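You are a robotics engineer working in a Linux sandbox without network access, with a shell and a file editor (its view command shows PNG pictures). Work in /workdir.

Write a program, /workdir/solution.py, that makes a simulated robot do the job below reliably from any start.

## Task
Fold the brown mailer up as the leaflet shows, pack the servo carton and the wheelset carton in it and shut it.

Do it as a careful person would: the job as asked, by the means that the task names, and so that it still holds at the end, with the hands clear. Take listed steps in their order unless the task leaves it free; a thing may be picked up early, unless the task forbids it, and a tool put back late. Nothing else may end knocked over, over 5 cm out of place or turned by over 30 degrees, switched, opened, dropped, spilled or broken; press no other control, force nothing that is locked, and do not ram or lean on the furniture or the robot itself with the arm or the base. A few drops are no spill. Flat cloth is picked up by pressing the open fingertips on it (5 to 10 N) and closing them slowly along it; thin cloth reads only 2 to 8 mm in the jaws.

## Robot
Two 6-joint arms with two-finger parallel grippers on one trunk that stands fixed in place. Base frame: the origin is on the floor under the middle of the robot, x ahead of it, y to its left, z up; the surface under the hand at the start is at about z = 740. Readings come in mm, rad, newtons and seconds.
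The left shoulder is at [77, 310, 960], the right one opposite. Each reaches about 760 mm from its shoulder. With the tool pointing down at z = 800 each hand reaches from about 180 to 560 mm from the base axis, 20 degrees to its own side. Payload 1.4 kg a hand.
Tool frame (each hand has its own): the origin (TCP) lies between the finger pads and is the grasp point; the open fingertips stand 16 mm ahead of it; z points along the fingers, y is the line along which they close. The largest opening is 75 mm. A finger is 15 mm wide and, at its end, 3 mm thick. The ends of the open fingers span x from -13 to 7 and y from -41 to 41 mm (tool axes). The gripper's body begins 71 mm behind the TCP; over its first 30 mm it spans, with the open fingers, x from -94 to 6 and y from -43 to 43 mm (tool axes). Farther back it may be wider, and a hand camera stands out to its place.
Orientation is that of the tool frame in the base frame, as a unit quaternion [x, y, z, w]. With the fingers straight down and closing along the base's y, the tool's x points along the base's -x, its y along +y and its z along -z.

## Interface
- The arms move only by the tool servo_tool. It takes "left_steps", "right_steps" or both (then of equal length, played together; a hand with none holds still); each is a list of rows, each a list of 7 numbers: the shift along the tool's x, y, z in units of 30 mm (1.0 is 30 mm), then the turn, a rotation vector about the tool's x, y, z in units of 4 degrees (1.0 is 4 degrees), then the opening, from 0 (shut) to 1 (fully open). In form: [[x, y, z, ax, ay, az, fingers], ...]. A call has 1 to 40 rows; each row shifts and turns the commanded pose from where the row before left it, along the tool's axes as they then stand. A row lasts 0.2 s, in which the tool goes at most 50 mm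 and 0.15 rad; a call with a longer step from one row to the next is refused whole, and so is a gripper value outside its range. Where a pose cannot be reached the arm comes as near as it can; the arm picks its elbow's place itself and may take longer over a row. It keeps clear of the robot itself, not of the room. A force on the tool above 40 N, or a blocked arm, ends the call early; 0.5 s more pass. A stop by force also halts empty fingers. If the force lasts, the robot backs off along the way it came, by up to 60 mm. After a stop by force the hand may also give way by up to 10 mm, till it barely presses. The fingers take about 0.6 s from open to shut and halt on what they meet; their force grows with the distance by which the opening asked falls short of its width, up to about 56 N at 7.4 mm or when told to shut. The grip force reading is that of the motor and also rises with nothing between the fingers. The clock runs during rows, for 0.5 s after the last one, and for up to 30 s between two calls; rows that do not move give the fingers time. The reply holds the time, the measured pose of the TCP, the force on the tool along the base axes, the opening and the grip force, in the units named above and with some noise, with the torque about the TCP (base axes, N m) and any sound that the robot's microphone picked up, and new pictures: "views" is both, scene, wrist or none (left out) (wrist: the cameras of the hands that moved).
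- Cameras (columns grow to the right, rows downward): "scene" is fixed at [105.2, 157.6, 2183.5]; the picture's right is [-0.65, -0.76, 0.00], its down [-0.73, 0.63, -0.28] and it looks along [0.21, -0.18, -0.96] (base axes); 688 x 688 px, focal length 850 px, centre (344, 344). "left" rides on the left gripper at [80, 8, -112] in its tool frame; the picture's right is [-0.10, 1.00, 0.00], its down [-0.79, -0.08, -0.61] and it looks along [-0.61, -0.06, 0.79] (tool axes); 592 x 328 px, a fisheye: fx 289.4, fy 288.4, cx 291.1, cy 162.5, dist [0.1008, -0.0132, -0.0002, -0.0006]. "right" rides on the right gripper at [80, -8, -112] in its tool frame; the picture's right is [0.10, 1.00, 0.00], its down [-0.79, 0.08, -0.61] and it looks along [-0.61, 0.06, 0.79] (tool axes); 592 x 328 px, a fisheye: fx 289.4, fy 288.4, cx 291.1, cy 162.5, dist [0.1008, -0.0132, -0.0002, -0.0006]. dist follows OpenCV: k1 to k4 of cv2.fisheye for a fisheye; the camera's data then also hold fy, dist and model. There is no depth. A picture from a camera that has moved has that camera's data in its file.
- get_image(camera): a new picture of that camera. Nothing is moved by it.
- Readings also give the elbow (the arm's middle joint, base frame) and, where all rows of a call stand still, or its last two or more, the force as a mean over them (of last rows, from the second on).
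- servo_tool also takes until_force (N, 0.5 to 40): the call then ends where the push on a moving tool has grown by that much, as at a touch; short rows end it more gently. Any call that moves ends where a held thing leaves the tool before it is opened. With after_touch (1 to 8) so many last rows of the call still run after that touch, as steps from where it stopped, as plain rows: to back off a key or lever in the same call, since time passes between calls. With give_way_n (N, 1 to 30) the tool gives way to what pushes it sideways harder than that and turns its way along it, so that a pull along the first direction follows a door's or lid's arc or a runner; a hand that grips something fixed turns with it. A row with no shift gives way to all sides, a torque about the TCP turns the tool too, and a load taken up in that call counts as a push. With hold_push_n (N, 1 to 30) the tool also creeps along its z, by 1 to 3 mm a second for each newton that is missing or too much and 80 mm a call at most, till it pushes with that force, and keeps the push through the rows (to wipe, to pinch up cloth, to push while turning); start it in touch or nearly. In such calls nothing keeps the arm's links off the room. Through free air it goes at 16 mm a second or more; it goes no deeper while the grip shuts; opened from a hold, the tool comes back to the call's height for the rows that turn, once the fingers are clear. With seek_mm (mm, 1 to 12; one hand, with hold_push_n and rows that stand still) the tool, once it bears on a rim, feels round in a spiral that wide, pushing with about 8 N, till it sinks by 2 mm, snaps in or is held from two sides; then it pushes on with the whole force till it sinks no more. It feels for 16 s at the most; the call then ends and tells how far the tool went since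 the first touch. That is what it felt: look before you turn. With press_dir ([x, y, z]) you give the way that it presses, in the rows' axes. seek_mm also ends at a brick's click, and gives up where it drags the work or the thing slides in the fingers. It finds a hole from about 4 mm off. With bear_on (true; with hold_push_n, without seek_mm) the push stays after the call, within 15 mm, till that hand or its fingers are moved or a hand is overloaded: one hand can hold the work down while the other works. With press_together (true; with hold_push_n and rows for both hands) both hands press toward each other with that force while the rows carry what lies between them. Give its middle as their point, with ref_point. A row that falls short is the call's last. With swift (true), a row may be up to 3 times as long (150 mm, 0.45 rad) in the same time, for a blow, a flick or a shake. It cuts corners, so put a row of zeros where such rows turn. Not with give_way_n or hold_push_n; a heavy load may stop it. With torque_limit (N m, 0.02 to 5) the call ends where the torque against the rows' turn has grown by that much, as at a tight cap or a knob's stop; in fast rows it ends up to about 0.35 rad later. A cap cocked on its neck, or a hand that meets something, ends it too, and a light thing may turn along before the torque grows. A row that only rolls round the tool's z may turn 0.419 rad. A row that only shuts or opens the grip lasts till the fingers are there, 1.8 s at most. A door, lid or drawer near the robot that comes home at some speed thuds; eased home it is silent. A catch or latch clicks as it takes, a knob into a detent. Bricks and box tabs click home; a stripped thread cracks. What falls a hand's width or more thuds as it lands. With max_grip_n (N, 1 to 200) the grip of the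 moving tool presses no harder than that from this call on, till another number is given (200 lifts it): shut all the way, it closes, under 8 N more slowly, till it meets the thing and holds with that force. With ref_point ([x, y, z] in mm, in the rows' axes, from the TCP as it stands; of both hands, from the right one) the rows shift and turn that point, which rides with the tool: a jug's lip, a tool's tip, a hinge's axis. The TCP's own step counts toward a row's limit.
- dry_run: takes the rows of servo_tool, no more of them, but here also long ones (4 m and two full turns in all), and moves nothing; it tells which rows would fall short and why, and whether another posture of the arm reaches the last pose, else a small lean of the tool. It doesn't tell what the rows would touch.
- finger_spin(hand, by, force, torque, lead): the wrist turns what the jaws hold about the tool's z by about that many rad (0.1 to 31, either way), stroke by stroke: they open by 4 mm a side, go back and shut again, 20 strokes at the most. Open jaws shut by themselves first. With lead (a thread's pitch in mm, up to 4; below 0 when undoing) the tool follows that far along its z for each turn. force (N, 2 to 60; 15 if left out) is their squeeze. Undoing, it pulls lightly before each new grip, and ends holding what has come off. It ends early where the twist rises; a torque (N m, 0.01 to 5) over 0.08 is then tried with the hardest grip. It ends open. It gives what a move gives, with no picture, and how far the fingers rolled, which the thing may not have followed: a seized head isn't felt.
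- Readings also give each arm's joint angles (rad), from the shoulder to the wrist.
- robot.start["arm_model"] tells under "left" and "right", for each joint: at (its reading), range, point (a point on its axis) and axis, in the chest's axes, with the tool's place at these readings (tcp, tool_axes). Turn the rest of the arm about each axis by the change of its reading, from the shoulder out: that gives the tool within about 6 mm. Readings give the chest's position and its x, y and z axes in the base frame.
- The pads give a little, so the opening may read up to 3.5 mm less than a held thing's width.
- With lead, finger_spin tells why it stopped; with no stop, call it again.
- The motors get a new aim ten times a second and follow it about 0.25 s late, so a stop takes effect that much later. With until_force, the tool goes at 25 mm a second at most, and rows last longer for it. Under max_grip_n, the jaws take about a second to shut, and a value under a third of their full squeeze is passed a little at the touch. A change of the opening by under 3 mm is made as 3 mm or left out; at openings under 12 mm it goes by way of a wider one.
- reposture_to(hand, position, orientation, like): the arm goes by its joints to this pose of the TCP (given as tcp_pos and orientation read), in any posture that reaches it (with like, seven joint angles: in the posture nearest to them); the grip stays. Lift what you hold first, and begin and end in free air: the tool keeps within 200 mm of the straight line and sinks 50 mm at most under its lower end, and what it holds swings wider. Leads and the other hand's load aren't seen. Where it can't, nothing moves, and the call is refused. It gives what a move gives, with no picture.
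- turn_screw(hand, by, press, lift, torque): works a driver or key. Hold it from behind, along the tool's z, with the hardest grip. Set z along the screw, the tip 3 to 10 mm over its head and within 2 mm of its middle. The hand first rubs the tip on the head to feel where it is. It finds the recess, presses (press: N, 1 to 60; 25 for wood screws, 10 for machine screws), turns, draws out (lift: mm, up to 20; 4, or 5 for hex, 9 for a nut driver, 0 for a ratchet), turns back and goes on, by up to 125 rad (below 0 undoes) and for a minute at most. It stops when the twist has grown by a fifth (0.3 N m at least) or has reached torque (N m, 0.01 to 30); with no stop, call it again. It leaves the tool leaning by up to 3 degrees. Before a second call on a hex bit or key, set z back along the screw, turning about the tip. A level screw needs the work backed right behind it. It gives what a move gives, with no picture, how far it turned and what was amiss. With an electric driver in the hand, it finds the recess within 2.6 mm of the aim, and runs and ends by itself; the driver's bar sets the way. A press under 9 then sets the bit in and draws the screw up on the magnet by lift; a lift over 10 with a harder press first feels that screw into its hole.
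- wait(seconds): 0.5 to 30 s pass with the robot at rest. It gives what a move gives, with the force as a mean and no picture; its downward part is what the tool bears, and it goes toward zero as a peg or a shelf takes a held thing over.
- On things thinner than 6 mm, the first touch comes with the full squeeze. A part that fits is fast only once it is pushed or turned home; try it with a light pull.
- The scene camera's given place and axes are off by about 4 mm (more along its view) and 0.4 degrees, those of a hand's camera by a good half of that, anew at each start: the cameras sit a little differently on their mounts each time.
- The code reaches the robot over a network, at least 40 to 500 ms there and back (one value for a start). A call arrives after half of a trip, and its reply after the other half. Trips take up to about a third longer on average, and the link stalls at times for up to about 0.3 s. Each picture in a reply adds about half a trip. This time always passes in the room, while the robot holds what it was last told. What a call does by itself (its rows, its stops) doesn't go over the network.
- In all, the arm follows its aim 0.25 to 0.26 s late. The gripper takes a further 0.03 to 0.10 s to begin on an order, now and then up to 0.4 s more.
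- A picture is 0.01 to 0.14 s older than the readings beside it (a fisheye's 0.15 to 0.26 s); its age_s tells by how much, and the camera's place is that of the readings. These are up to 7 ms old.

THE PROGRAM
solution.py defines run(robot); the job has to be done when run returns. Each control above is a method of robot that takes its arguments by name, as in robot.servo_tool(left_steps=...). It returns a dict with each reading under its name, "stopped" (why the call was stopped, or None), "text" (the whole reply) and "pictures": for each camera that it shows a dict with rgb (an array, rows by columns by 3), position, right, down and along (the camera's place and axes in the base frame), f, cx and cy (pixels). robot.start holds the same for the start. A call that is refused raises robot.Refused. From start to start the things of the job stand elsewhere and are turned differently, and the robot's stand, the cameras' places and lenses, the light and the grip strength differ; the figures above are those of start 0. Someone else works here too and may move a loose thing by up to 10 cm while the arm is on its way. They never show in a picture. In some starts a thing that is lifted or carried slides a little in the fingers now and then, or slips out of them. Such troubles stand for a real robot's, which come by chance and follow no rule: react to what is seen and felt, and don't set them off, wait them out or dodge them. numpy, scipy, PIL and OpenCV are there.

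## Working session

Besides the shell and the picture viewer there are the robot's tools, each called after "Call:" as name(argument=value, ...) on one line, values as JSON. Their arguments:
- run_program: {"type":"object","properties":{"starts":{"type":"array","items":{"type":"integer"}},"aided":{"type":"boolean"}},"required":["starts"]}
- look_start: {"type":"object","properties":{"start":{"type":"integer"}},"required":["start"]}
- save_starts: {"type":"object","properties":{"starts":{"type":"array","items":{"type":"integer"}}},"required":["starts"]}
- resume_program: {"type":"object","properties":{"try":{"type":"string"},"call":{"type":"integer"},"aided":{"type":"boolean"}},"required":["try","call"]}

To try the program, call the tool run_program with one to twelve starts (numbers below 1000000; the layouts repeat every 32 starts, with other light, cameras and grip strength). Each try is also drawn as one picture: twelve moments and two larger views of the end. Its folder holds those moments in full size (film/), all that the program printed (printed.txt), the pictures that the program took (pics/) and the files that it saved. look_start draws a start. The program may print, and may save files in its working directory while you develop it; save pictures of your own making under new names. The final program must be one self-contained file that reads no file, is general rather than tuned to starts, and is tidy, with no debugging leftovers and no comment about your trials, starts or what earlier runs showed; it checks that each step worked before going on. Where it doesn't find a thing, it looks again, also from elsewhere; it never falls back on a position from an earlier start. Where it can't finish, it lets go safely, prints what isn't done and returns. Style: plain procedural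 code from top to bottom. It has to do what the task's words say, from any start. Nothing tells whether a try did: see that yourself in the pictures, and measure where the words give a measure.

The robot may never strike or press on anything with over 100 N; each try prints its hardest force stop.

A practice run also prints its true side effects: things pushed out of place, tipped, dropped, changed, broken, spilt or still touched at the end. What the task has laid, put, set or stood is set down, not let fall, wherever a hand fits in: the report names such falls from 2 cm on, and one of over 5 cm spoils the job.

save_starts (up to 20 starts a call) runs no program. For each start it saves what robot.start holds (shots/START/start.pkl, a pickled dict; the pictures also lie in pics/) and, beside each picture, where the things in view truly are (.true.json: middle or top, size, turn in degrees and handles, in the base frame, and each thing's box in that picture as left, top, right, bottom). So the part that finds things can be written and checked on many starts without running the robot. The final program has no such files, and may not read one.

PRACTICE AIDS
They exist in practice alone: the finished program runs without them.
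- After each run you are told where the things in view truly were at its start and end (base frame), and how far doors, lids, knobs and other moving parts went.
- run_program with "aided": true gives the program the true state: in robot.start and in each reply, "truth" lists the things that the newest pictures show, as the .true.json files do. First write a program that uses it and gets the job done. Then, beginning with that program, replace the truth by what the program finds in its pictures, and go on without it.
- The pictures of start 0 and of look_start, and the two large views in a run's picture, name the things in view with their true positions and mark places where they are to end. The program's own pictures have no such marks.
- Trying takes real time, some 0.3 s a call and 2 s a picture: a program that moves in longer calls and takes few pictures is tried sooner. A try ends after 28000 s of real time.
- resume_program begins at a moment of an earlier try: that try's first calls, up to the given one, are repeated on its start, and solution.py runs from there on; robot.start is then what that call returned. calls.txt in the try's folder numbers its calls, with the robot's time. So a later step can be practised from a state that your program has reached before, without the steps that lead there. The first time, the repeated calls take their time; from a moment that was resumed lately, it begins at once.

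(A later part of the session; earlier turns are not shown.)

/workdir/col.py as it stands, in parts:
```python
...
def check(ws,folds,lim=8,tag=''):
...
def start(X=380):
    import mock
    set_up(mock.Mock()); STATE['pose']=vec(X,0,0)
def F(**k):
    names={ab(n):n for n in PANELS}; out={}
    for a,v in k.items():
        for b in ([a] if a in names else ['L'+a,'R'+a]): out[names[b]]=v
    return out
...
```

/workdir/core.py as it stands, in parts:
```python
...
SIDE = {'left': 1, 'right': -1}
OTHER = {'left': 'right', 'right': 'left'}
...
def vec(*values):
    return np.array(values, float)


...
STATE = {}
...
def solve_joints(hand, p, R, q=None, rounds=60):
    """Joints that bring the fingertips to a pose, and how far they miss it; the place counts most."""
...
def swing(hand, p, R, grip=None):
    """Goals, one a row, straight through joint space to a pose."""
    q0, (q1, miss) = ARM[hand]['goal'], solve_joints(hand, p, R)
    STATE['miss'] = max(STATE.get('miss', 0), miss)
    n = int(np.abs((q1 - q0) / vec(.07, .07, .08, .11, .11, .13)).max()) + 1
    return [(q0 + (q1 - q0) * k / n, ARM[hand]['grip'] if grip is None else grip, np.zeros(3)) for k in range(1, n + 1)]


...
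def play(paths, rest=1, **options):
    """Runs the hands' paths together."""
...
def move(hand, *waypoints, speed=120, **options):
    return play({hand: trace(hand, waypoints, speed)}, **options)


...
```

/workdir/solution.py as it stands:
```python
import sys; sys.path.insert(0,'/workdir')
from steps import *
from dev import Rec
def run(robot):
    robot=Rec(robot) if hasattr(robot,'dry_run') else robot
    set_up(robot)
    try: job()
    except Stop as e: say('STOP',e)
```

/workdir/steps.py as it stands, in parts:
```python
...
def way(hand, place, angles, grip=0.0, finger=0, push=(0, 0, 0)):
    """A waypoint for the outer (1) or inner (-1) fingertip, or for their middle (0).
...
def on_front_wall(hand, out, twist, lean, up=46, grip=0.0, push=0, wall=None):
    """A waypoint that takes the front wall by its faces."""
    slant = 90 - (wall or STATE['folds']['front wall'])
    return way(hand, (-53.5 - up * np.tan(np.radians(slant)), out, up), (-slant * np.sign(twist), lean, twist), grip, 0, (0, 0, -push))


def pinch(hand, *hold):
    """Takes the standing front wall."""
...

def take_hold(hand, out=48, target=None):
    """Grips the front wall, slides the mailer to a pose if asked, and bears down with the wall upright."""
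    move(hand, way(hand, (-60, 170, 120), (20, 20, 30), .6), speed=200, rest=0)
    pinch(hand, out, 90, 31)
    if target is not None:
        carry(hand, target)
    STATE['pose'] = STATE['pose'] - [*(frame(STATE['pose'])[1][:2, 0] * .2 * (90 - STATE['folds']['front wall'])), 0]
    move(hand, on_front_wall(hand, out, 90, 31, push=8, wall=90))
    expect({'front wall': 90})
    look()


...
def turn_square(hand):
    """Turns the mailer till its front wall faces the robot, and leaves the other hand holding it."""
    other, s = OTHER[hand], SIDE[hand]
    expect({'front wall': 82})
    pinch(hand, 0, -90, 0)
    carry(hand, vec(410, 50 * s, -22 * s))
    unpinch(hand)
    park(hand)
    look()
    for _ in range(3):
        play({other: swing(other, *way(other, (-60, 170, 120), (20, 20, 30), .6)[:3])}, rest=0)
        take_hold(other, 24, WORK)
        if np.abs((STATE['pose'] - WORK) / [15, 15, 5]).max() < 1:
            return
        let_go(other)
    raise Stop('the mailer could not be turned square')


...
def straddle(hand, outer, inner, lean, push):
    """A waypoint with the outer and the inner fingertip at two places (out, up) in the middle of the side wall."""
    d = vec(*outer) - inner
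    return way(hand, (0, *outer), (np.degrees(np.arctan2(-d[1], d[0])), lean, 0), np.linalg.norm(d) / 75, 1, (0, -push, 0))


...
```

```bash
cd /workdir && cat mock.py off.py col.py plan.py selfc.py nt.sh sheet.py; sed -n 296,312p steps.py
```

```text
import pickle,numpy as np,core,dev
from core import *
class Mock:
    """Kinematic stand-in: the joints are where the goals are."""
    class Refused(Exception): pass
    def __init__(s,start=10,pose=(385,0,0)):
        s.start=pickle.load(open(f'/workdir/shots/{start}/start.pkl','rb')); s.n=0; s.p=np.array(pose,float); s.t=0; s.truth={}
    def reply(s):
        r=dict(s.start); s.n+=1; r['stopped']=None; r['text']='heard: click'; r['t']=s.t
        for h in SIDE:
            q=np.zeros(7); q[JOINTS]=ARM[h]['goal']; r[h+'_joint angles']=q; r[h+'_width']=max(75*ARM[h]['grip'],{30:3,10:10}.get(getattr(s,'g',0),0))
        return r
    def servo_tool(s,**k): s.g=k.get('max_grip_n',0); s.t+=.2*max(len(v) for n,v in k.items() if 'steps' in n)+.8; return s.reply()
    def wait(s,**k): s.t+=k['seconds']; return s.reply()
    def get_image(s,**k): return {'pictures':s.reply()['pictures']}
    def angles(s): return ''
    def pose(s): return STATE.get('pose',s.p)
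import os,sys,mock,core,dev,selfc,numpy as np
os.makedirs('/tmp/off',exist_ok=True); os.chdir('/tmp/off')
import plan,traceback
where=lambda:'>'.join(f'{f.name}:{f.lineno}' for f in traceback.extract_stack() if f.filename.endswith(('steps.py','solution.py')) and f.name not in ('run','job'))
goals={}; seq={}; orig=core.rows_for
def rows_for(hand,path):
    out=[]; seq[hand]=[]; goals[hand]=[e[:2] for e in path]
    for e in path: out+=orig(hand,[e]); seq[hand].append((core.ARM[hand]['aim'],e[1]))
    return out
core.rows_for=rows_for
servo=mock.Mock.servo_tool
def servo_tool(s,**k):
    if seq:
        n=max(map(len,seq.values())); get=lambda h,i:seq[h][i] if h in seq else (core.ARM[h]['aim'],core.ARM[h]['grip'])
        g=min((*selfc.gap(*get('left',i),*get('right',i)),i) for i in range(n))
        if g[0]<15: dev.say(s.n+1,'GAP',where(),g[0],g[1],f'row {g[2]}/{n}')
        for h in seq:
            B=np.array([selfc.balls(h,*a) for a in seq[h]]); x=(B[...,0]-selfc.RAD)[(np.abs(B[...,1])<170)&(B[...,2]<1000)]
            if len(x) and x.min()<165: dev.say(s.n+1,'BODY',h,x.min())
        hits={}; o,A=core.frame(core.STATE.get('pose',s.p)); placed=core.fold_up(core.STATE.get('folds',{}))
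        Rs=np.array([placed[n][0] for n in plan.NAMES]); ts=np.array([placed[n][1] for n in plan.NAMES])
        for h in seq:
            for i,(q,g) in enumerate(goals[h]):
                p,R=core.true_pose(h,q); L=plan.shape(h,round(g,1)); B=selfc.balls(h,q,g); kk=selfc.FR>0
                P=(np.vstack([L@R.T+p,B[kk]])-o)@A; rad=np.r_[np.zeros(len(L)),selfc.RAD[kk]+6]; back=np.r_[-L[:,2],np.full(kk.sum(),300)]
                X=np.einsum('pnj,pjk->pnk',P[None]-ts[:,None],Rs); ij=np.clip(X[...,:2]+350.5,0,699).astype(int)
                D=np.hypot(plan.MAPS[np.arange(len(Rs))[:,None],ij[...,0],ij[...,1]],np.maximum(np.abs(X[...,2]-1.5)-1.5,0))-rad
                D=np.vstack([D,P[:,2]-rad])
                for part,m,lim in (('fin',(back>30)&(back<86),2),('body',(back>=86)&(back<300),7),('arm',back==300,12)):
                    for j in np.nonzero(D[:,m].min(1)<lim)[0]:
                        key=f'{h[0]}.{part}:{(plan.AB+["T"])[j]}'; hits[key]=min(hits.get(key,(99,0)),(round(D[j,m].min()),i))
        if hits: dev.say(s.n+1,'HIT',where(),' '.join(f'{a}{b[0]}@{b[1]}/{n}' for a,b in hits.items()))
        seq.clear()
    return servo(s,**k)
mock.Mock.servo_tool=servo_tool
import steps,solution
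a=sys.argv[1].split(',') if len(sys.argv)>1 else [385]
m=mock.Mock(10,[float(x) for x in a]+[0]*(3-len(a)))
steps.survey=lambda:core.STATE.update(pose=m.p)
steps.look=lambda *a:True
steps.is_packed=lambda n:True
def take(name,lean,found=None):
    h='left' if name[0]=='s' else 'right'; size=steps.CARTONS[name]; pose=found[0] if found else core.vec(480,300*core.SIDE[h],40)
    core.play({h:core.swing(h,*steps.over_carton(h,pose,lean,85),1)}); core.move(h,(*steps.over_carton(h,pose,lean,8),size[1]/75)); return h,size
steps.take=take
drag=steps.drag
steps.drag=lambda t:(drag(t),core.STATE.update(pose=m.p))
solution.run(m)
print(''.join(l for l in open('notes.txt') if any(w in l for w in ('MISS','GAP','BODY','HIT','STOP')) or len(sys.argv)>2)); print('t',m.t)
"""Offline clearance between the grippers, the table and the card."""
from core import *
import steps, selfc
def cloud(hand,grip):
    parts={}
    for f,nm in ((1,'outer'),(-1,'inner')):
        P=[]
        for z in np.r_[16:-71:-3.]:
            back=np.interp(z,[-71,-55,-35,16],[-90,-90,-50,-4]); th=np.interp(z,[-71,-60,-27,-7,16],[25,25,13,6.5,2])
            for x in np.linspace(back,8,max(3,int((8-back)/6))):
                for y in (0,th): P.append((x,f*SIDE[hand]*(37.5*grip+y),z))
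        P=np.array(P); parts[nm+'-tip']=P[P[:,2]>0]; parts[nm]=P[P[:,2]<=0]
    box=lambda a,b:np.stack(np.meshgrid(*[np.linspace(l,h,int((h-l)/8)+2) for l,h in zip(a,b)]),-1).reshape(-1,3)
    parts['body']=np.vstack([box((-96,-46,-118),(6,46,-71)),box((-80,-32,-150),(-8,32,-118))])
    parts['cam']=np.vstack([box((64,-15,-142),(106,30,-96)),box((0,-5,-146),(70,15,-130))])*[1,SIDE[hand],1]
    return parts
def world(hand,w):
    o,A=frame(STATE['pose']); p,R,g=w[:3]
    return {k:((P-TIP)@R.T+p-o)@A for k,P in cloud(hand,g).items()}
def dist(P,name,placed,rad=0):
    R,t=placed[name]; Q=(P-t)@R; poly=PANELS[name][3]
    a=poly[None]; b=np.roll(poly,-1,0)[None]; q=Q[:,None,:2]
    s=np.clip(((q-a)*(b-a)).sum(-1)/((b-a)**2).sum(-1),0,1); d=np.linalg.norm(q-a-s[...,None]*(b-a),axis=-1).min(1)
    cross=((a[...,1]>q[...,1])!=(b[...,1]>q[...,1]))&(q[...,0]<a[...,0]+(q[...,1]-a[...,1])*(b-a)[...,0]/((b-a)[...,1]+1e-9))
    d[cross.sum(1)%2==1]=0
    return np.hypot(d,np.maximum(np.abs(Q[:,2]-1.5)-1.5,0)).__sub__(rad).min()
def ab(n): return ''.join(w[0] for w in n.split()).upper() if ' ' in n else n
def check(ws,folds,lim=8,tag=''):
    placed=fold_up(folds); out=[]; Q={}; W={h:world(h,w) for h,w in ws.items()}
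    for h,parts in W.items():
        q,m=solve_joints(h,*ws[h][:2]); o=[]
        if m>.5: o.append(f'MISS{m:.0f}')
        for k,P in parts.items():
            near=[f'{ab(n)}{d:.0f}' for n in PANELS if (d:=dist(P,n,placed))<lim]
            if P[:,2].min()<lim: near.append(f'T{P[:,2].min():.0f}')
            if near: o.append(k+':'+','.join(near))
        B=selfc.balls(h,q,ws[h][2]); Q[h]=q; oo,A=frame(STATE['pose']); k=selfc.FR>0
        near=[f'{ab(n)}{d:.0f}' for n in PANELS if (d:=dist((B[k]-oo)@A,n,placed,selfc.RAD[k]))<lim+10]
        if near: o.append('arm:'+','.join(near))
        x=(B[:,0]-selfc.RAD)[(np.abs(B[:,1])<170)&(B[:,2]<1000)]
        if len(x) and x.min()<170: o.append(f'BODY{x.min():.0f}')
        out.append(h[0]+str(np.degrees(q).round().astype(int).tolist())+' '+' '.join(o))
    if len(W)==2:
        out.append('gap%.0f %s'%selfc.gap(Q['left'],ws['left'][2],Q['right'],ws['right'][2]))
    print(tag,' | '.join(out))
def draw(scenes,name='v/a.png',size=400):
    rows=[]
    for ws,folds in scenes:
        placed=fold_up(folds); ims=[]
        for V in (np.array([[0,-1,0],[-1,0,0],[0,0,1.]]),np.array([[0,-1,0],[0,0,-1],[-1,0,0.]]),np.array([[1,0,0],[0,0,-1],[0,-1,0.]])):
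            im=np.full((size*3//4,size,3),255,'u1'); s=size/520; c=np.array([size/2,size*(.45 if V[1,0] else .7)])
            f=lambda P:np.int32((P@V.T)[:,:2]*s+c)
            for h,w in ws.items():
                for k,P in world(h,w).items(): cv2.polylines(im,[cv2.convexHull(f(P))],1,(200,0,0) if h=='left' else (0,0,200),1)
            for n,(R,t) in placed.items():
                cv2.polylines(im,[f(np.c_[PANELS[n][3],np.full(len(PANELS[n][3]),1.5)]@R.T+t)],1,(0,120,0),1)
            ims.append(im)
        rows.append(np.hstack(ims))
    cv2.imwrite(name,np.vstack(rows))
def start(X=380):
    import mock
    set_up(mock.Mock()); STATE['pose']=vec(X,0,0)
def F(**k):
    names={ab(n):n for n in PANELS}; out={}
    for a,v in k.items():
        for b in ([a] if a in names else ['L'+a,'R'+a]): out[names[b]]=v
    return out
def inside(Q,poly):
    a=poly[None]; b=np.roll(poly,-1,0)[None]; q=Q[:,None,:2]
    return (((a[...,1]>q[...,1])!=(b[...,1]>q[...,1]))&(q[...,0]<a[...,0]+(q[...,1]-a[...,1])*(b-a)[...,0]/((b-a)[...,1]+1e-9))).sum(1)%2==1
def pen(hand,w,folds,names):
    """How far the hand reaches through each panel from its outer face."""
    P=np.vstack(list(world(hand,w).values())); placed=fold_up(folds); out={}
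    for n in PANELS:
        if ab(n) in names:
            R,t=placed[n]; Q=(P-t)@R; m=inside(Q,PANELS[n][3])&(Q[:,2]<70)
            out[ab(n)]=round(float(Q[m,2].max())) if m.any() else None
    out['T']=round(float(P[:,2].min()))
    q,m=solve_joints(hand,*w[:2]); out['q']=np.degrees(q).round().astype(int).tolist()+([f'MISS{m:.0f}'] if m>.5 else [])
    return out
"""Offline search for attitudes with good clearances."""
from col import *
from steps import way,on_arc
NAMES=list(PANELS); AB=[ab(n) for n in NAMES]
MAPS=[]
for n in NAMES:
    m=np.ones((700,700),'u1'); cv2.fillPoly(m,[np.int32(np.round(PANELS[n][3][:,::-1]+350))],0); MAPS.append(cv2.distanceTransform(m,cv2.DIST_L2,5))
MAPS=np.array(MAPS)
_c={}
def shape(hand,g):
    k=hand,round(g,2)
    if k not in _c:
        P=np.vstack(list(cloud(hand,g).values())); _,i=np.unique(np.round(P/np.where(P[:,2:]>-30,3,11)),axis=0,return_index=True); _c[k]=P[i]-TIP
    return _c[k]
def cost(ws,folds,touch={},want=8,near=22,boxes=()):
    """touch: for each hand, the panels (or T) that its fingertips may touch; name! lets the whole finger touch."""
    o,A=frame(STATE['pose']); placed=fold_up(folds); Rs=np.array([placed[n][0] for n in NAMES]); ts=np.array([placed[n][1] for n in NAMES]); c=0; Q={}
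    for h,w in ws.items():
        q,m=solve_joints(h,*w[:2],rounds=25); c+=min(m,60)*3; lim=ARM[h]['limits']
        c+=np.maximum(0,np.radians(9)-np.minimum(q-lim[:,0],lim[:,1]-q)).sum()*100+max(0,.6-q[2])*60+max(0,.3-np.sin(q[4]))*60
        if len(w)>3:
            p,R,axes,points=nominal_pose(h,q,True); q2=q+np.cross(axes,p+R@TIP-points)@w[3]/1000/STIFFNESS
        else: q2=q
        Q[h]=q2; L=shape(h,w[2]); B=selfc.balls(h,q,w[2]); k=selfc.FR>0
        P=(np.vstack([L@w[1].T+w[0],B[k]])-o)@A; rad=np.r_[np.zeros(len(L)),selfc.RAD[k]+6]; back=np.r_[-L[:,2],np.full(k.sum(),200)]
        X=np.einsum('pnj,pjk->pnk',P[None]-ts[:,None],Rs); ij=np.clip(X[...,:2]+350.5,0,699).astype(int)
        D=np.hypot(MAPS[np.arange(len(NAMES))[:,None],ij[...,0],ij[...,1]],np.maximum(np.abs(X[...,2]-1.5)-1.5,0))-rad
        D=np.vstack([D,P[:,2]-rad]); W=np.full(D.shape,float(want))
        for t in touch.get(h,'').split():
            i=(AB+['T']).index(t.strip('!')); W[i]=np.where(back<(80 if '!' in t else near),-99,np.minimum(want,(back-near)*.25+1))
        v=np.maximum(W-D,0); c+=(v.max(1)+.25*np.sqrt(v.sum(1))).sum()*2
        x=(B[:,0]-selfc.RAD)[(np.abs(B[:,1])<180)&(B[:,2]<1020)]
        if len(x): c+=max(0,175-x.min())
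    if len(ws)==2: c+=max(0,25-selfc.gap(Q['left'],ws['left'][2],Q['right'],ws['right'][2])[0])*1.5
    return c
def search(scenes,x0,sig,keep=.02,gens=30,pop=24,seed=0,show=True,**kw):
    """scenes(x) sets STATE['pose'] and yields (ways, folds, touch)."""
    rng=np.random.default_rng(seed); x0=np.array(x0,float); sig=np.array(sig,float)
    def f(x):
        c=keep*10*(((x-x0)/(sig+1e-9))**2).sum()
        for ws,folds,touch in scenes(x): c+=cost(ws,folds,touch,**kw)
        return c
    m=x0.copy(); s=sig.copy(); best=(f(m),m)
    for g in range(gens):
        X=m+s*rng.standard_normal((pop,len(m))); C=np.array([f(x) for x in X]); i=np.argsort(C)[:pop//4]
        if C[i[0]]<best[0]: best=C[i[0]],X[i[0]]
        s=.7*s+.3*np.sqrt(((X[i]-m)**2).mean(0))*1.05; m=X[i].mean(0)
    x=best[1].round(); print('best',round(best[0],1),x.astype(int).tolist())
    if show:
        for ws,folds,touch in scenes(x): check(ws,folds,6,'%.0f'%cost(ws,folds,touch,**kw))
    return x
"""Capsule model of the robot's own arm-to-arm check (offline design aid)."""
import numpy as np, core, os
from core import *
def frames(hand,q):
    p,R,a,P=nominal_pose(hand,q,True); s=SIDE[hand]; M=np.diag([1,s,1.])
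    def fr(x,z): y=np.cross(z,x); return np.c_[x,y,z]@M
    f=P[3]-P[2]; f-=a[3]*(f@a[3]); f/=np.linalg.norm(f)
    c5=P[4]+a[4]*((P[5]-P[4])@a[4])
    return np.array([np.c_[R@M,p],np.c_[fr(-a[4],-a[5]),c5],np.c_[fr(-a[4],np.cross(a[3],-a[4])*-1),P[3]],np.c_[fr(np.cross(a[3],f),f),P[3]]])
Z=np.load('/workdir/spheres.npy'); FR=Z[:,0].astype(int); RAD=Z[:,5]
def balls(hand,q,g):
    F=frames(hand,q)[FR]; loc=Z[:,2:5].copy(); loc[:,1]+=Z[:,1]*37.5*g
    return np.einsum('cij,cj->ci',F[...,:3],loc)+F[...,3]
def gap(ql,gl,qr,gr):
    G=np.linalg.norm(balls('left',ql,gl)[:,None]-balls('right',qr,gr),axis=-1)-RAD[:,None]-RAD
    i,j=np.unravel_index(G.argmin(),G.shape); nm=lambda k:'tip' if Z[k,1] else ['tool','l5','l4','fore'][FR[k]]
    return G.min(),nm(i)+'/'+nm(j)
#!/bin/bash
# nt.sh run-prefix from-call
for d in runs/$1*; do echo "== $d"; awk -v f=${2:-0} '{n=($1=="!!"||$1==">>")?($1=="!!"?$3:$2):$1; if(n+0>0) last=n+0; if(last>=f) print}' $d/notes.txt | sed 's/  */ /g; s/\[ /[/g; s/ \]/]/g' | cut -c1-200; done
import sys,dev,cv2,numpy as np,core
# usage: sheet.py run first last [cams] [cols]
run=sys.argv[1];a=int(sys.argv[2]);b=int(sys.argv[3]);cams=sys.argv[4] if len(sys.argv)>4 else 'slr';cols=int(sys.argv[5]) if len(sys.argv)>5 else 4
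pick=[int(x) for x in sys.argv[6].split(',')] if len(sys.argv)>6 else None
L=dev.load(run);T=[]
W=1600//cols;H=W*3//4 if 's' in cams else W*328//592
for n,(name,kw,r) in enumerate(L):
    if not a<=n<=b or (pick and n not in pick): continue
    for k,p in dev.unpack(r).get('pictures',{}).items():
        if k[0] not in cams: continue
        im=p['rgb'][...,::-1].copy()
        if k=='scene':
            c=core.project(p,core.camera_of(p),np.array([400,0,780.]));c2=core.project(p,core.camera_of(p),np.array([500,0,780.]))
            s=W/np.linalg.norm(c2-c)/5.6; ang=np.degrees(np.arctan2(*(c2-c)[::-1]))+90
            M=cv2.getRotationMatrix2D(tuple(c),ang,s);M[:,2]+=np.array([W/2,H*.58])-c
            im=cv2.warpAffine(im,M,(W,H),flags=cv2.INTER_CUBIC)
        else:
            im=cv2.resize(im,(W,W*328//592),interpolation=cv2.INTER_AREA if W<592 else cv2.INTER_CUBIC); im=np.vstack([im,np.zeros((H-len(im),W,3),'u1')])
        im=np.uint8(255*(im/255.)**.8)
        cv2.putText(im,f'{n}{k[0]}',(3,18),0,.6,(0,0,255),2);T.append(im)
T+=[T[0]*0]*(-len(T)%cols)
cv2.imwrite('v/a.png',np.vstack([np.hstack(T[i:i+cols]) for i in range(0,len(T),cols)]))
    raise Stop('the front wall could not be gripped')


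def unpinch(hand):
    ARM[hand].update(goal=joints(hand), trim=np.zeros(6))
    move(hand, (*goal(hand), 0), (*goal(hand), .5), rest=2)
    move(hand, on_front_wall(hand, *STATE['hold'], 100, .5), rest=0)


def carry(hand, target):
    """Slides the mailer to a pose by its front wall."""
    start, path = STATE['pose'], []
    for k in np.linspace(0, 1, 5)[1:]:
        STATE['pose'] = start + k * (target - start)
        path.append(on_front_wall(hand, *STATE['hold']))
    move(hand, *path, speed=90)
    settle(hand)
```

```bash
cd /workdir && time python3 off.py 395,34,-73 | grep -v "HIT.*press_home\|HIT.*roll_side"
```

```text
54 HIT fold_back_wall:256 r.fin:TF0@7/9
55 HIT fold_back_wall:258 r.fin:TF0@0/26
68 BODY right 145.9
69 BODY right 145.9
70 BODY right 159.2
81 HIT fold_ears:384>swing_flap:364 l.fin:LFE0@4/15
82 HIT fold_ears:384>swing_flap:366 l.fin:LFE0@0/7
85 HIT fold_ears:390>swing_flap:364 l.fin:LBE0@6/15
103 HIT fold_ears:384>swing_flap:364 r.fin:RFE0@4/15
104 HIT fold_ears:384>swing_flap:366 r.fin:RFE0@0/7
107 HIT fold_ears:390>swing_flap:364 r.fin:RBE0@5/15
123 GAP fold_side:443>roll_side:418 12.6 tip/tool row 20/23
129 HIT fold_side:445 r.fin:RFE0@0/2 r.fin:RBE0@0/2 r.body:RFE5@0/2
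153 GAP fold_side:443>roll_side:418 7.1 tool/tool row 20/23
159 HIT fold_side:445 l.fin:LFE0@0/2 l.fin:LBE0@0/2 l.body:LFE5@0/2
198 HIT fold_wing:566>swing_flap:364 l.fin:LLW0@5/17
200 HIT fold_wing:566>swing_flap:366 l.fin:LLW0@0/9
217 HIT fold_wing:566>swing_flap:364 r.fin:RLW0@2/17
219 HIT fold_wing:566>swing_flap:366 r.fin:RLW0@0/9
227 HIT shut_lid:600 r.fin:TF0@7/8 r.body:TF3@7/8
228 HIT shut_lid:602 r.fin:TF0@0/6 r.body:TF0@1/6
229 HIT shut_lid:602 r.body:TF1@1/2
230 HIT shut_lid:602 r.body:TF3@0/2

t 548.3999999999996
real	0m7.171s
user	0m7.165s
sys	0m0.108s
```

```bash
cd /workdir && grep -n "def fold_back_wall" -A32 steps040.py; grep -n "^def job" -A50 steps040.py; ./nt.sh 040 0 | cut -c1-150 | head -80
```

```text
208:def fold_back_wall(hand):
209-    """Pins the far side flap with the other hand and bends the back wall over by its lid."""
210-    other, pin, low = OTHER[hand], (0, 39, 9), (52, 10, 74)
211-    crease = (54, -32, 1.5), (1, 0, 0), (0, 0, 1)
212-    move(other, way(other, (-110, 120, 100), (15, 20, -45), .75), way(other, (-22, 197, 70), pin, .65), rest=0)
213-    hold(other, -22, 197, pin, .65, 14)
214-    release(hand)
215-    move(hand, way(hand, (150, -32, 90), (35, 10, 85)), way(hand, (305, -32, 70), low), speed=200, rest=0)
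216-    look('behind')
217-    move(hand, way(hand, (300, -32, 5), low), way(hand, (250, -32, 5), low), speed=80, views='wrist')
218-    note('under', hand)
219-    path = [on_arc(hand, crease, a, np.interp(a, (60, 130), (192, 150)), np.array(low) + np.clip((a - 70) / 70, 0, 1) * vec(-14, 0, 14), 1.3 + (a > 140))
220-            for a in (10, 25, 40, 55, 70, 85, 100, 115, 130, 140, 148)]
221-    for part in (path[:3], path[3:6], path[6:]):
222-        move(hand, *part, views='wrist')
223-        note('push polar %.0f %.0f' % polar(hand, crease), hand)
224-    note('holder', other)
225-    STATE['robot'].wait(seconds=8)
226-    move(hand, *[on_arc(hand, crease, a, 152, (45, 10, 80)) for a in (130, 110, 90, 70)], views='wrist')
227-    expect({'back wall': 80, 'lid': 5})
228-    note('folded', hand)
229-    release(other)
230-
231-
232-def on_front_wall(hand, out, twist, lean, up=46, grip=0.0, push=0, slant=8):
233-    return way(hand, (-53.5 - up * .14 * slant / 8, out, up), (-slant * np.sign(twist), lean, twist), grip, 0, (0, 0, -push))
234-
235-
236-def pinch(hand, out, twist, lean):
237-    """Takes the standing front wall by its faces."""
238-    move(hand, on_front_wall(hand, out, twist, lean, 90, .5), speed=200, rest=0)
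239-    move(hand, on_front_wall(hand, out, twist, lean, 46, .5), rest=0)
240-    settle(hand)
== runs/040_start15
2 4 start [466. -48. -12.] 
3 9 208 [466. -48. -12.] MISS 22.9
4 14 155 [466. -48. -12.] 
5 19 150 [466. -48. -12.] MISS 22.8
6 25 160 [466. -48. -12.] 
7 30 190 [466. -48. -12.] MISS 10.8
9 40 204 [466. -48. -12.] MISS 1.6
10 45 133 [466. -48. -12.] 
11 50 177 [466. -48. -12.] MISS 6.2
12 56 191 [466. -48. -12.] 
13 62 166 [466. -48. -12.] 
cal [464.4 -48.1 -12.2] [0.8, 3.6, 2.6, 3.5, 1.9, 2.5, 5.7, 2.6, 4.9, 2.7, 2.8]
17 70 hover [494.4 255.5 -20.6] (array([492.8, 257.6, -19.9]), array([72., 44., 20.])) l [-36.8 299.8 82.5] f [-0.2 0.4 1.2]
20 76 took 43.4 6.5 l [-32.1 306.6 8.9] f [-0.2 -0.1 0.3] [466. -48. -12.] 
24 82 put 43.4 l [-161.7 422.2 8.6] f [1.2 0.6 -2.4] [466. -48. -12.] 
30 90 hover [537.1 -374.2 -7.9] (array([538.6, -375.3, -8.5]), array([80., 38., 19.])) r [137.1 301.9 84.8] f [0.4 0.3 -0.3]
33 97 took 37.6 8.2 r [147.4 305.7 6.8] f [-0.3 -0.1 0.4] [466. -48. -12.] 
37 102 put 37.4 r [7.1 358.3 6.3] f [0.8 -0.1 -1.1] [466. -48. -12.] 
41 108 [466. -48. -12.] 
45 115 down l [-69.3 54.3 2.2] f [-0.1 0.8 -3.4]
45 115 down r [46.1 69.8 3.6] f [-0.1 0.5 -3.5]
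short [-3.6 -5.1 0.] [-1.8 -0.6 -0.]
short [-3.2 -5.1 0.] [-1.4 -0.6 -0.]
50 123 dragged [412. 14. -48.] 
53 127 down l [-90.1 17.4 2.1] f [0.3 -0.1 -4.2]
53 127 down r [77. 40.3 4.2] f [0. -1.1 -6.4]
short [-1. 3.2 -0.] [-1.7 -3. -0.]
56 131 dragged [409. 29. -67.] 
59 135 down l [-89.7 7.5 2.6] f [0.6 0.2 -5.]
59 135 down r [83.7 34.1 3.8] f [-0.8 -1.6 -7.5]
short [2.4 3.6 0.] [-5.9 -3.7 -0.]
short [2. 2.6 0.] [1.3 -3. -0.]
63 139 dragged [403. 35. -73.] 
66 142 down l [-89.6 7.4 2.2] f [-0. -0.1 -4.]
66 142 down r [82. 34.6 4.] f [-0.6 -0.9 -6.3]
short [0.4 0.7 0.] [-4.2 -0.7 -0.]
short [0.3 0.6 -0.] [0.1 -1.3 -0.]
70 147 dragged [391. 39. -75.] 
75 155 hold r [81.9 -23.9 0.5] f [0.1 0.1 -12.9]
76 155 held [391. 39. -75.] 
79 160 edge l [-127.3 20.8 -2.7] f [9.7 0.3 -6.6] [391. 39. -75.] 
80 162 peel 28 polar 27 168 l [-96.1 28.3 71.9] f [6.9 -0.5 1.1] [395. 32. -76.] BW=21.9 FW=9.7 LOW=2.8
81 164 peel 43 polar 42 168 l [-71. 28.7 109.7] f [6.6 -0.4 -1.] [397. 25. -76.] BW=37.0 FW=9.7 LOW=3.1
82 165 off l [-127. 24.4 87.3] f [0.3 0.2 0.1] [395. 36. -76.] BW=7.2
83 165 [395. 36. -76.] BW=7.2
85 170 under l [-108.7 23.4 3.5] f [0.6 0.7 0.1] [395. 36. -76.] BW=7.7
90 177 hold r [1.2 -23.9 1.1] f [0.4 0.2 -12.9]
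91 180 push polar 137 43 l [-22.5 26. 30.6] f [4. -0.2 -7.8] [395. 36. -76.] BW=8.2 FW=138.3 LFE=-6.2 RFE=-6.2
93 190 folded l [-101.5 25.9 80.9] f [0.3 -0.3 -0.3] [395. 36. -76.] BW=8.2 FW=82.4
94 190 [395. 36. -76.] BW=8.2 FW=82.4
98 198 hold l [-26.7 192.8 -1.7] f [-0.1 -0.2 -13.]
101 203 behind [395. 36. -76.] BW=8.2 FW=82.4
102 205 under r [250.9 -29.1 1.2] f [-0.8 -0.4 -0.7] [394. 37. -76.] BW=12.3 FW=82.4
103 208 push polar 40 191 r [200.5 -32.3 123.7] f [0. 0.9 0.5] [394. 37. -76.] BW=35.5 FW=82.4 lid=9.9 TF=3.1
104 210 push polar 84 179 r [71.3 -29.9 180.] f [-1. -0.2 -0.6] [394. 38. -76.] BW=78.7 FW=82.4 lid=10.4 TF=2.6
105 213 push polar 146 154 r [-73.9 -29.2 88.1] f [-0.9 -0.4 -2.5] [394. 38. -76.] BW=137.0 FW=82.4 LBE=-2.0 lid=16.6
105 213 holder l [-26.3 193.1 -0.8] f [0. -0.1 -13.3] [394. 38. -76.] BW=137.0 FW=82.4 LBE=-2.0 lid=16.6
107 225 folded r [111.9 -32.5 140.3] f [-0.6 0.1 -0.4] [394. 38. -76.] BW=79.8 FW=82.4 lid=4.6
111 232 walls [394. 38. -76.] BW=79.8 FW=82.4 lid=4.6
116 241 pinched 2.9 l [-59.6 -0.1 46.3] f [0.1 0.2 -0.1] [396. 34. -76.] BW=77.9 FW=80.8 lid=4.3
121 251 carried [415. 43. -23.] FW=81.0
128 264 pinched 2.9 r [-61.6 23.7 46.7] f [0.2 0.1 0.5] [416. 43. -23.] BW=77.3 FW=81.6 lid=4.2
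134 269 canonical [422. 0. 0.] BW=75.1 FW=82.1 lid=3.7
139 281 ear polar 139 34 l [-31.6 59.1 19.9] f [-0.3 -2.1 -1.3] [422. -1. -1.] BW=75.0 FW=91.0 LFE=146.1
140 283 ear done l [-32.2 170.7 38.2] f [-0.4 -0.1 -0.3] [422. -1. -1.] BW=75.0 FW=91.1 LFE=80.6 lid=3.7
143 292 ear polar 131 32 l [34. 63.9 23.7] f [0.7 -0.9 -0.5] [422. -1. 0.] BW=64.3 FW=91.2 LBE=135.7 LFE=80.6 lid=3.7
144 294 ear done l [34.7 172.7 38.3] f [-0.3 -1.2 -0.7] [422. -1. 0.] BW=64.3 FW=91.3 LBE=73.9 LFE=80.6
145 294 ears [422. -1. 0.] BW=64.3 FW=91.3 LBE=73.9 LFE=80.6
150 301 [422. -1. 0.] BW=64.3 LBE=73.9 LFE=80.6
157 314 pinched 2.7 l [-57.4 49. 47.8] f [-0.2 -0.1 0.7] [429. 1. -1.] BW=64.8 FW=81.4 LBE=73.9 LFE=80.6 lid=3.7
159 315 [427. 1. 0.] BW=65.0 FW=89.1 LBE=73.9 LFE=80.6 lid=3.7
162 324 ear polar 144 35 r [-33.3 56.9 21.2] f [0.2 -1.8 -1.5] [427. 1. 0.] BW=65.0 FW=89.1 LBE=73.9 LFE=80.6 RFE=150.1
163 326 ear done r [-30.7 170.9 39.] f [-0.5 -0. -0.] [427. 1. 0.] BW=65.0 FW=89.2 LBE=73.9 LFE=80.6 RFE=82.7
166 334 ear polar 139 32 r [37. 61.2 27.2] f [0.3 0.1 0.1] [429. 4. 1.] BW=65.1 FW=89.7 LBE=73.9 LFE=80.6 lid=3.6 RFE=82.7
167 337 ear done r [36.2 173.5 39.2] f [-0.1 -1.5 -0.8] [429. 4. 1.] BW=65.1 FW=89.8 LBE=73.9 LFE=80.6 RFE=82.7
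169 341 nudged r [40.9 117.2 118.2] f [-0.9 0.4 0.3] [427. 3. 0.] BW=92.7 FW=90.7 LBE=73.9 LFE=80.6 lid=5.4 RFE=82.7 RLW=9.9
171 345 nudge done r [92. 172. 116.] f [-0.6 -0.3 0.1] [427. 3. 0.] BW=80.1 FW=89.9 LBE=73.9 LFE=80.6 lid=4.6 RFE=82.7
172 345 ears [427. 3. 0.] BW=80.1 FW=89.9 LBE=73.9 LFE=80.6 lid=4.6 RFE=82.7
176 352 edge r [-3.7 231.7 -1.8] f [0.4 -7.2 -6.7] [427. 3. 0.] 
```

```bash
cd /workdir && cat > /tmp/c1.py <<'E'
import sys; sys.path.insert(0,'/workdir')
from col import *
from steps import *
start(); STATE['pose']=vec(395,34,-73)
low=(52,10,74)
for p in ((150,-32,90),(230,-32,80),(305,-32,70),(300,-32,5),(250,-32,5)):
    check({'right':way('right',p,low)},F(BW=8,FW=81),8,str(p))
print(way('right',(305,-32,70),low))
E
python3 /tmp/c1.py; grep -n "lid'" steps.py | head
```

```text
(150, -32, 90) r[7, 41, 98, 18, 41, 21] 
(230, -32, 80) r[-3, 48, 86, 35, 38, 6] 
(305, -32, 70) r[-12, 59, 68, 53, 37, -8] 
(300, -32, 5) r[-11, 66, 70, 43, 37, -7] outer-tip:T3 inner-tip:T4
(250, -32, 5) r[-5, 60, 83, 29, 38, 2] outer-tip:T3 outer:TF0 inner-tip:T4 inner:TF0
(array([ 514.8, -248.3,  810. ]), array([[-1. , -0. ,  0.2],
       [ 0.1,  0.6,  0.8],
       [-0.1,  0.8, -0.6]]), 0.0, array([0., 0., 0.]))
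268:        expect({'lid': 4})
562:    """Bends the lid's wing far enough over to stay square."""
569:        expect({'lid': 3}, 6)
576:    """A place (ahead, up) on the lid's outer face, or on the tuck flap's."""
592:    """A waypoint with the shut fingertips on the lid's outer face."""
```

```bash
cd /workdir && sed -n '254,259p' steps.py
```

```text
        move(hand, way(hand, (305, -32, 70), low), speed=200, rest=0)
        look()
        move(hand, way(hand, (300, -32, 5), low), way(hand, (250, -32, 5), low), speed=80)
        note('under', hand)
        move(hand, *[on_arc(hand, crease, a, np.interp(a, (60, 130), (192, 150)),
                            low + np.clip((a - 70) / 70, 0, 1) * vec(-14, 0, 14), 1.3 + (a > 140))
```

```bash
cd /workdir && cat > /tmp/c2.py <<'E'
import sys; sys.path.insert(0,'/workdir')
from col import *
from steps import *
start(); STATE['pose']=vec(420,0,0); STATE['folds']=F(FW=90,BW=85)
stages = [((92, 52), (50, 102), 24, 3), ((91, 56), (37, 72), 33, 3), ((91, 38), (45, 38), 33, 3),((91, 20), (62, 20), 33, 2)]
for out,lean in ((48,31),(52,31),(55,31),(48,35),(52,35),(45,38)):
    print(out,lean)
    check({'left':on_front_wall('left',out,90,lean,wall=90)},F(FW=90,BW=85,LFE=90,LBE=90,LOW=90,LWT=90,LIW=90),8)
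    for h in SIDE:
        o=OTHER[h]; g=[]
        for st in stages:
            w=straddle(h,*st); wo=on_front_wall(o,out,90,lean,wall=90)
            q={h:solve_joints(h,*w[:2])[0],o:solve_joints(o,*wo[:2])[0]}; gr={h:w[2],o:0}
            g.append(round(selfc.gap(q['left'],gr['left'],q['right'],gr['right'])[0],1))
        print('   ',h,g)
E
python3 /tmp/c2.py; grep -n "take_hold\|def job" steps040.py; grep -n "def take_hold" -A14 steps040.py
```

```text
48 31
 l[33, 28, 114, 20, 64, -53] outer-tip:FW0 outer:FW0 inner-tip:FW0 inner:FW0
    left [np.float64(72.9), np.float64(29.9), np.float64(25.4), np.float64(39.4)]
    right [np.float64(72.9), np.float64(29.9), np.float64(25.4), np.float64(38.8)]
52 31
 l[32, 28, 115, 20, 64, -54] outer-tip:FW0 outer:FW0,LWT6,LIW5 inner-tip:FW0 inner:FW0,LWT6,LIW6
    left [np.float64(75.8), np.float64(33.7), np.float64(27.5), np.float64(43.2)]
    right [np.float64(75.8), np.float64(33.7), np.float64(27.5), np.float64(43.2)]
55 31
 l[32, 27, 115, 20, 64, -54] outer-tip:FW0 outer:FW0,LFE7,LWT3,LIW3 inner-tip:FW0 inner:FW0,LFE7,LWT4,LIW3
    left [np.float64(78.1), np.float64(36.6), np.float64(29.2), np.float64(46.1)]
    right [np.float64(78.1), np.float64(36.6), np.float64(29.2), np.float64(46.5)]
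48 35
 l[31, 27, 117, 16, 61, -54] outer-tip:FW0 outer:FW0,LWT7,LIW6 inner-tip:FW0 inner:FW0,LWT7,LIW6
    left [np.float64(79.0), np.float64(35.9), np.float64(31.0), np.float64(45.5)]
    right [np.float64(79.0), np.float64(35.9), np.float64(31.0), np.float64(46.5)]
52 35
 l[30, 27, 118, 16, 60, -54] outer-tip:FW0 outer:FW0,LFE7,LWT3,LIW3 inner-tip:FW0 inner:FW0,LFE7,LWT4,LIW3
    left [np.float64(82.0), np.float64(39.8), np.float64(33.4), np.float64(48.0)]
    right [np.float64(82.0), np.float64(39.8), np.float64(33.4), np.float64(49.1)]
45 38
 l[30, 27, 119, 13, 58, -54] outer-tip:FW0 outer:FW0,LWT7,LIW7 inner-tip:FW0 inner:FW0,LWT7,LIW7
    left [np.float64(81.3), np.float64(37.9), np.float64(33.5), np.float64(46.9)]
    right [np.float64(81.3), np.float64(37.9), np.float64(33.5), np.float64(47.9)]
```

```bash
cd /workdir && python3 - <<'E'
s=open('steps.py').read()
s=s.replace('''def take_hold(hand, out=48, target=None):
    """Grips the front wall, slides the mailer to a pose if asked, and bears down with the wall upright."""
    move(hand, way(hand, (-60, 170, 120), (20, 20, 30), .6), speed=200, rest=0)
    pinch(hand, out, 90, 31)
''','''def take_hold(hand, out=50, target=None):
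    """Grips the front wall, slides the mailer to a pose if asked, and bears down with the wall upright."""
    if target is None:
        move(hand, way(hand, (-60, 170, 120), (20, 20, 30), .6), speed=200, rest=0)
    pinch(hand, out, 90, 34)
''')
s=s.replace("on_front_wall(hand, out, 90, 31, push=8, wall=90)","on_front_wall(hand, out, 90, 34, push=8, wall=90)")
s=s.replace("play({other: swing(other, *way(other, (-60, 170, 120), (20, 20, 30), .6)[:3])}, rest=0)","play({other: swing(other, *on_front_wall(other, 24, 90, 34, 120, .6)[:3])}, rest=0)")
open('steps.py','w').write(s)
E
python3 off.py 395,34,-73 | grep -v "HIT.*press_home\|HIT.*roll_side\|swing_flap"; python3 off.py 395,-34,73 | grep -v "HIT.*press_home\|HIT.*roll_side\|swing_flap"
```

```text
54 HIT fold_back_wall:256 r.fin:TF0@7/9
55 HIT fold_back_wall:258 r.fin:TF0@0/26
128 HIT fold_side:446 r.fin:RFE0@0/2 r.fin:RBE0@0/2 r.body:RFE5@0/2
152 GAP fold_side:444>roll_side:419 13.8 tool/tool row 20/23
158 HIT fold_side:446 l.fin:LFE0@0/2 l.fin:LBE0@0/2 l.body:LFE5@0/2
226 HIT shut_lid:601 r.fin:TF0@7/8 r.body:TF3@7/8
227 HIT shut_lid:603 r.fin:TF0@0/6 r.body:TF0@1/6
228 HIT shut_lid:603 r.body:TF1@1/2
229 HIT shut_lid:603 r.body:TF3@0/2

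t 546.1999999999996
54 HIT fold_back_wall:256 l.fin:TF0@7/9
55 HIT fold_back_wall:258 l.fin:TF0@0/26
128 HIT fold_side:446 l.fin:LFE0@0/2 l.fin:LBE0@0/2 l.body:LFE5@0/2
152 GAP fold_side:444>roll_side:419 13.8 tool/tool row 20/23
158 HIT fold_side:446 r.fin:RFE0@0/2 r.fin:RBE0@0/2 r.body:RFE5@0/2
226 HIT shut_lid:601 r.fin:TF0@7/8 r.body:TF3@7/8
227 HIT shut_lid:603 r.fin:TF0@0/6 r.body:TF0@1/6
228 HIT shut_lid:603 r.body:TF1@1/2
229 HIT shut_lid:603 r.body:TF3@0/2

t 546.1999999999996
```

Call:
run_program(starts=[15,2], aided=true)

```text
start 15: the program crashed; ended at 361 s after 144 calls; force stops 2, the hardest at 41 N; side effects: swap servo was dropped, not set down; servo carton was let fall 7 cm into its place; picture: runs/041_start15/film.png
truly, at the start (base frame, mm): brown mailer middle [466.0, -48.0, 741.0], turned -102.0 degrees; servo carton middle [497.0, 254.0, 750.0], turned 159.0 degrees; brown mailer inside top [470.0, -49.0, 743.0], turned -102.0 degrees; wheelset carton middle [537.0, -374.0, 749.0], turned 172.0 degrees; brown mailer left front ear middle [407.0, 76.0, 741.0], turned to -0.0 degrees (shut 90.0, open 0.0); brown mailer front wall middle [382.0, -30.0, 741.0], turned to 0.0 degrees (shut 90.0, open 0.0); brown mailer left outer wall middle [492.0, 70.0, 741.0], turned to -0.0 degrees (shut 90.0, open 0.0); brown mailer left wall top middle [500.0, 105.0, 741.0], turned to 0.0 degrees (shut 90.0, open 0.0); brown mailer left inner wall middle [508.0, 139.0, 741.0], turned to 0.0 degrees (shut 90.0, open 0.0); brown mailer right front ear middle [360.0, -136.0, 741.0], turned to -0.0 degrees (shut 90.0, open 0.0); brown mailer left back ear middle [573.0, 40.0, 741.0], turned to 0.0 degrees (shut 90.0, open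 0.0); brown mailer back wall middle [551.0, -67.0, 741.0], turned to -0.0 degrees (shut 90.0, open 0.0); brown mailer right outer wall middle [440.0, -167.0, 741.0], turned to -0.0 degrees (shut 90.0, open 0.0); brown mailer right inner wall middle [425.0, -236.0, 741.0], turned to 0.0 degrees (shut 90.0, open 0.0); brown mailer right wall top middle [433.0, -202.0, 741.0], turned to 0.0 degrees (shut 90.0, open 0.0); brown mailer right back ear middle [526.0, -173.0, 741.0], turned to 0.0 degrees (shut 90.0, open 0.0)
truly, at the end (base frame, mm): brown mailer middle [462.0, 269.0, 742.0], turned 116.0 degrees; servo carton middle [334.0, 469.0, 752.0], turned -140.0 degrees; brown mailer inside top [459.0, 267.0, 743.0], turned 116.0 degrees; wheelset carton middle [400.0, -398.0, 749.0], turned 179.0 degrees; brown mailer right lid wing middle [267.0, 285.0, 768.0], turned to 0.0 degrees (shut 90.0, open 0.0); brown mailer tuck flap middle [241.0, 159.0, 786.0], turned to 0.9 degrees (shut 90.0, open 0.0); brown mailer lid middle [312.0, 194.0, 768.0], turned to -1.2 degrees (shut 90.0, open 0.0); brown mailer right back ear middle [339.0, 329.0, 749.0], turned to 0.0 degrees (shut 90.0, open 0.0); brown mailer back wall middle [386.0, 231.0, 749.0], turned to 13.7 degrees (shut 90.0, open 0.0); brown mailer left lid wing middle [357.0, 104.0, 769.0], turned to 1.2 degrees (shut 90.0, open 0.0); brown mailer right outer wall middle [409.0, 378.0, 742.0], turned to 0.0 degrees (shut 90.0, open 0.0); brown mailer right wall top middle [393.0, 410.0, 742.0], turned to -0.1 degrees (shut 90.0, open 0.0); brown mailer right inner wall middle [377.0, 441.0, 742.0], turned to 0.1 degrees (shut 90.0, open 0.0); brown mailer left back ear middle [435.0, 134.0, 749.0], turned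 to -0.9 degrees (shut 90.0, open 0.0); brown mailer right front ear middle [467.0, 393.0, 772.0], turned to -0.9 degrees (shut 90.0, open 0.0); brown mailer front wall middle [515.0, 295.0, 773.0], turned to 80.9 degrees (shut 90.0, open 0.0)
truly, parts that move: brown mailer left front ear turns from 90 (shut) to 0 (open) degrees: -0 at the start, -7.7 to -0 on the way, -0.9 at the end; brown mailer front wall turns from 90 (shut) to 0 (open) degrees: 0 at the start, 0 to 138.7 on the way, 80.9 at the end; brown mailer left outer wall turns from 90 (shut) to 0 (open) degrees: -0 at the start, -0 to 2.1 on the way, 0.1 at the end; brown mailer left wall top turns from 90 (shut) to 0 (open) degrees: 0 at the start, -0.9 to 0 on the way, -0.6 at the end; brown mailer left inner wall turns from 90 (shut) to 0 (open) degrees: 0 at the start, 0 to 0.4 on the way, 0.4 at the end; brown mailer right front ear turns from 90 (shut) to 0 (open) degrees: -0 at the start, -7.7 to -0 on the way, -0.9 at the end; brown mailer left back ear turns from 90 (shut) to 0 (open) degrees: 0 at the start, -0.9 to 0.1 on the way, -0.9 at the end; brown mailer back wall turns from 90 (shut) to 0 (open) degrees: -0 at the start, -0 to 36.8 on the way, 13.7 at the end
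Traceback (most recent call last):
  File "solution.py", line 7, in run
    try: job()
         ~~~^^
  File "/workdir/steps.py", line 630, in job
    turn_square(first)
    ~~~~~~~~~~~^^^^^^^
  File "/workdir/steps.py", line 341, in turn_square
    pinch(hand, 0, -90, 0)
    ~~~~~^^^^^^^^^^^^^^^^^
  File "/workdir/steps.py", line 294, in pinch
    aside(hand)
    ~~~~~^^^^^^
  File "/workdir/steps.py", line 88, in aside
    regain(hand)
    ~~~~~~^^^^^^
  File "/workdir/core.py", line 243, in regain
    STATE['reply'] = STATE['robot'].reposture_to(hand=hand, position=p.tolist(), like=np.insert(arm['aim'], 2, 0).tolist(),
                     ~~~~~~~~~~~~~~~~~~~~~~~~~~~^^^^^^^^^^^^^^^^^^^^^^^^^^^^^^^^^^^^^^^^^^^^^^^^^^^^^^^^^^^^^^^^^^^^^^^^^^^
  File "/workdir/dev.py", line 45, in call
    else: r=getattr(s.r,name)(**kw)
            ~~~~~~~~~~~~~~~~~^^^^^^
Refused: it found no way there; nothing moved

start 2: the program ran to its end; ended at 515 s after 238 calls; force stops 2, the hardest at 43 N; side effects: swap box front is still touched; picture: runs/041_start2/film.png
truly, at the start (base frame, mm): brown mailer middle [355.0, 48.0, 741.0], turned -126.0 degrees; servo carton middle [379.0, 344.0, 750.0], turned -70.0 degrees; brown mailer inside top [359.0, 45.0, 743.0], turned -126.0 degrees; wheelset carton middle [441.0, -266.0, 749.0], turned 87.0 degrees; brown mailer right back ear middle [360.0, -90.0, 741.0], turned to 0.0 degrees (shut 90.0, open 0.0); brown mailer right outer wall middle [284.0, -50.0, 741.0], turned to -0.0 degrees (shut 90.0, open 0.0); brown mailer right wall top middle [263.0, -79.0, 741.0], turned to 0.0 degrees (shut 90.0, open 0.0); brown mailer right inner wall middle [243.0, -108.0, 741.0], turned to 0.0 degrees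 (shut 90.0, open 0.0); brown mailer back wall middle [426.0, -3.0, 741.0], turned to -0.0 degrees (shut 90.0, open 0.0); brown mailer right lid wing middle [435.0, -135.0, 741.0], turned to 0.0 degrees (shut 90.0, open 0.0); brown mailer right front ear middle [223.0, 9.0, 741.0], turned to -0.0 degrees (shut 90.0, open 0.0); brown mailer lid middle [494.0, -53.0, 741.0], turned to -0.0 degrees (shut 90.0, open 0.0); brown mailer front wall middle [286.0, 98.0, 741.0], turned to 0.0 degrees (shut 90.0, open 0.0); brown mailer left back ear middle [488.0, 86.0, 741.0], turned to 0.0 degrees (shut 90.0, open 0.0); brown mailer tuck flap middle [560.0, -101.0, 741.0], turned to -0.0 degrees (shut 90.0, open 0.0); brown mailer left outer wall middle [426.0, 146.0, 741.0], turned to -0.0 degrees (shut 90.0, open 0.0)
truly, at the end (base frame, mm): brown mailer middle [445.0, 5.0, 743.0], turned -87.0 degrees; servo carton middle [405.0, 396.0, 750.0], turned -1.0 degrees; brown mailer inside top [449.0, 5.0, 744.0], turned -87.0 degrees; wheelset carton middle [398.0, -401.0, 749.0], turned 0.0 degrees; brown mailer left front ear middle [408.0, 92.0, 775.0], turned to 81.7 degrees (shut 90.0, open 0.0); brown mailer front wall middle [389.0, 2.0, 776.0], turned to 86.2 degrees (shut 90.0, open 0.0); brown mailer left back ear middle [478.0, 98.0, 777.0], turned to 75.2 degrees (shut 90.0, open 0.0); brown mailer left outer wall middle [438.0, 126.0, 742.0], turned to 0.8 degrees (shut 90.0, open 0.0); brown mailer left wall top middle [436.0, 162.0, 743.0], turned to 0.3 degrees (shut 90.0, open 0.0); brown mailer back wall middle [506.0, 9.0, 774.0], turned to 78.4 degrees (shut 90.0, open 0.0); brown mailer right wall top middle [453.0, -124.0, 798.0], turned to 37.8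 degrees (shut 90.0, open 0.0); brown mailer left lid wing middle [516.0, 111.0, 857.0], turned to 1.4 degrees (shut 90.0, open 0.0); brown mailer right front ear middle [418.0, -84.0, 777.0], turned to 83.4 degrees (shut 90.0, open 0.0); brown mailer lid middle [522.0, 10.0, 857.0], turned to 1.9 degrees (shut 90.0, open 0.0); brown mailer left inner wall middle [434.0, 197.0, 743.0], turned to 0.2 degrees (shut 90.0, open 0.0); brown mailer right inner wall middle [451.0, -93.0, 811.0], turned to 72.5 degrees (shut 90.0, open 0.0)
truly, parts that move: brown mailer right back ear turns from 90 (shut) to 0 (open) degrees: 0 at the start, -0.9 to 141.2 on the way, 77.7 at the end; brown mailer right outer wall turns from 90 (shut) to 0 (open) degrees: -0 at the start, -0.1 to 90.4 on the way, 51.6 at the end; brown mailer right wall top turns from 90 (shut) to 0 (open) degrees: 0 at the start, 0 to 68.9 on the way, 37.8 at the end; brown mailer right inner wall turns from 90 (shut) to 0 (open) degrees: 0 at the start, 0 to 121.5 on the way, 72.5 at the end; brown mailer back wall turns from 90 (shut) to 0 (open) degrees: -0 at the start, -0 to 138.2 on the way, 78.4 at the end; brown mailer right lid wing turns from 90 (shut) to 0 (open) degrees: 0 at the start, 0 to 7.2 on the way, 1.4 at the end; brown mailer right front ear turns from 90 (shut) to 0 (open) degrees: -0 at the start, -7.5 to 149.4 on the way, 83.4 at the end; brown mailer lid turns from 90 (shut) to 0 (open) degrees: -0 at the start, -0 to 15.1 on the way, 1.9 at the end
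```

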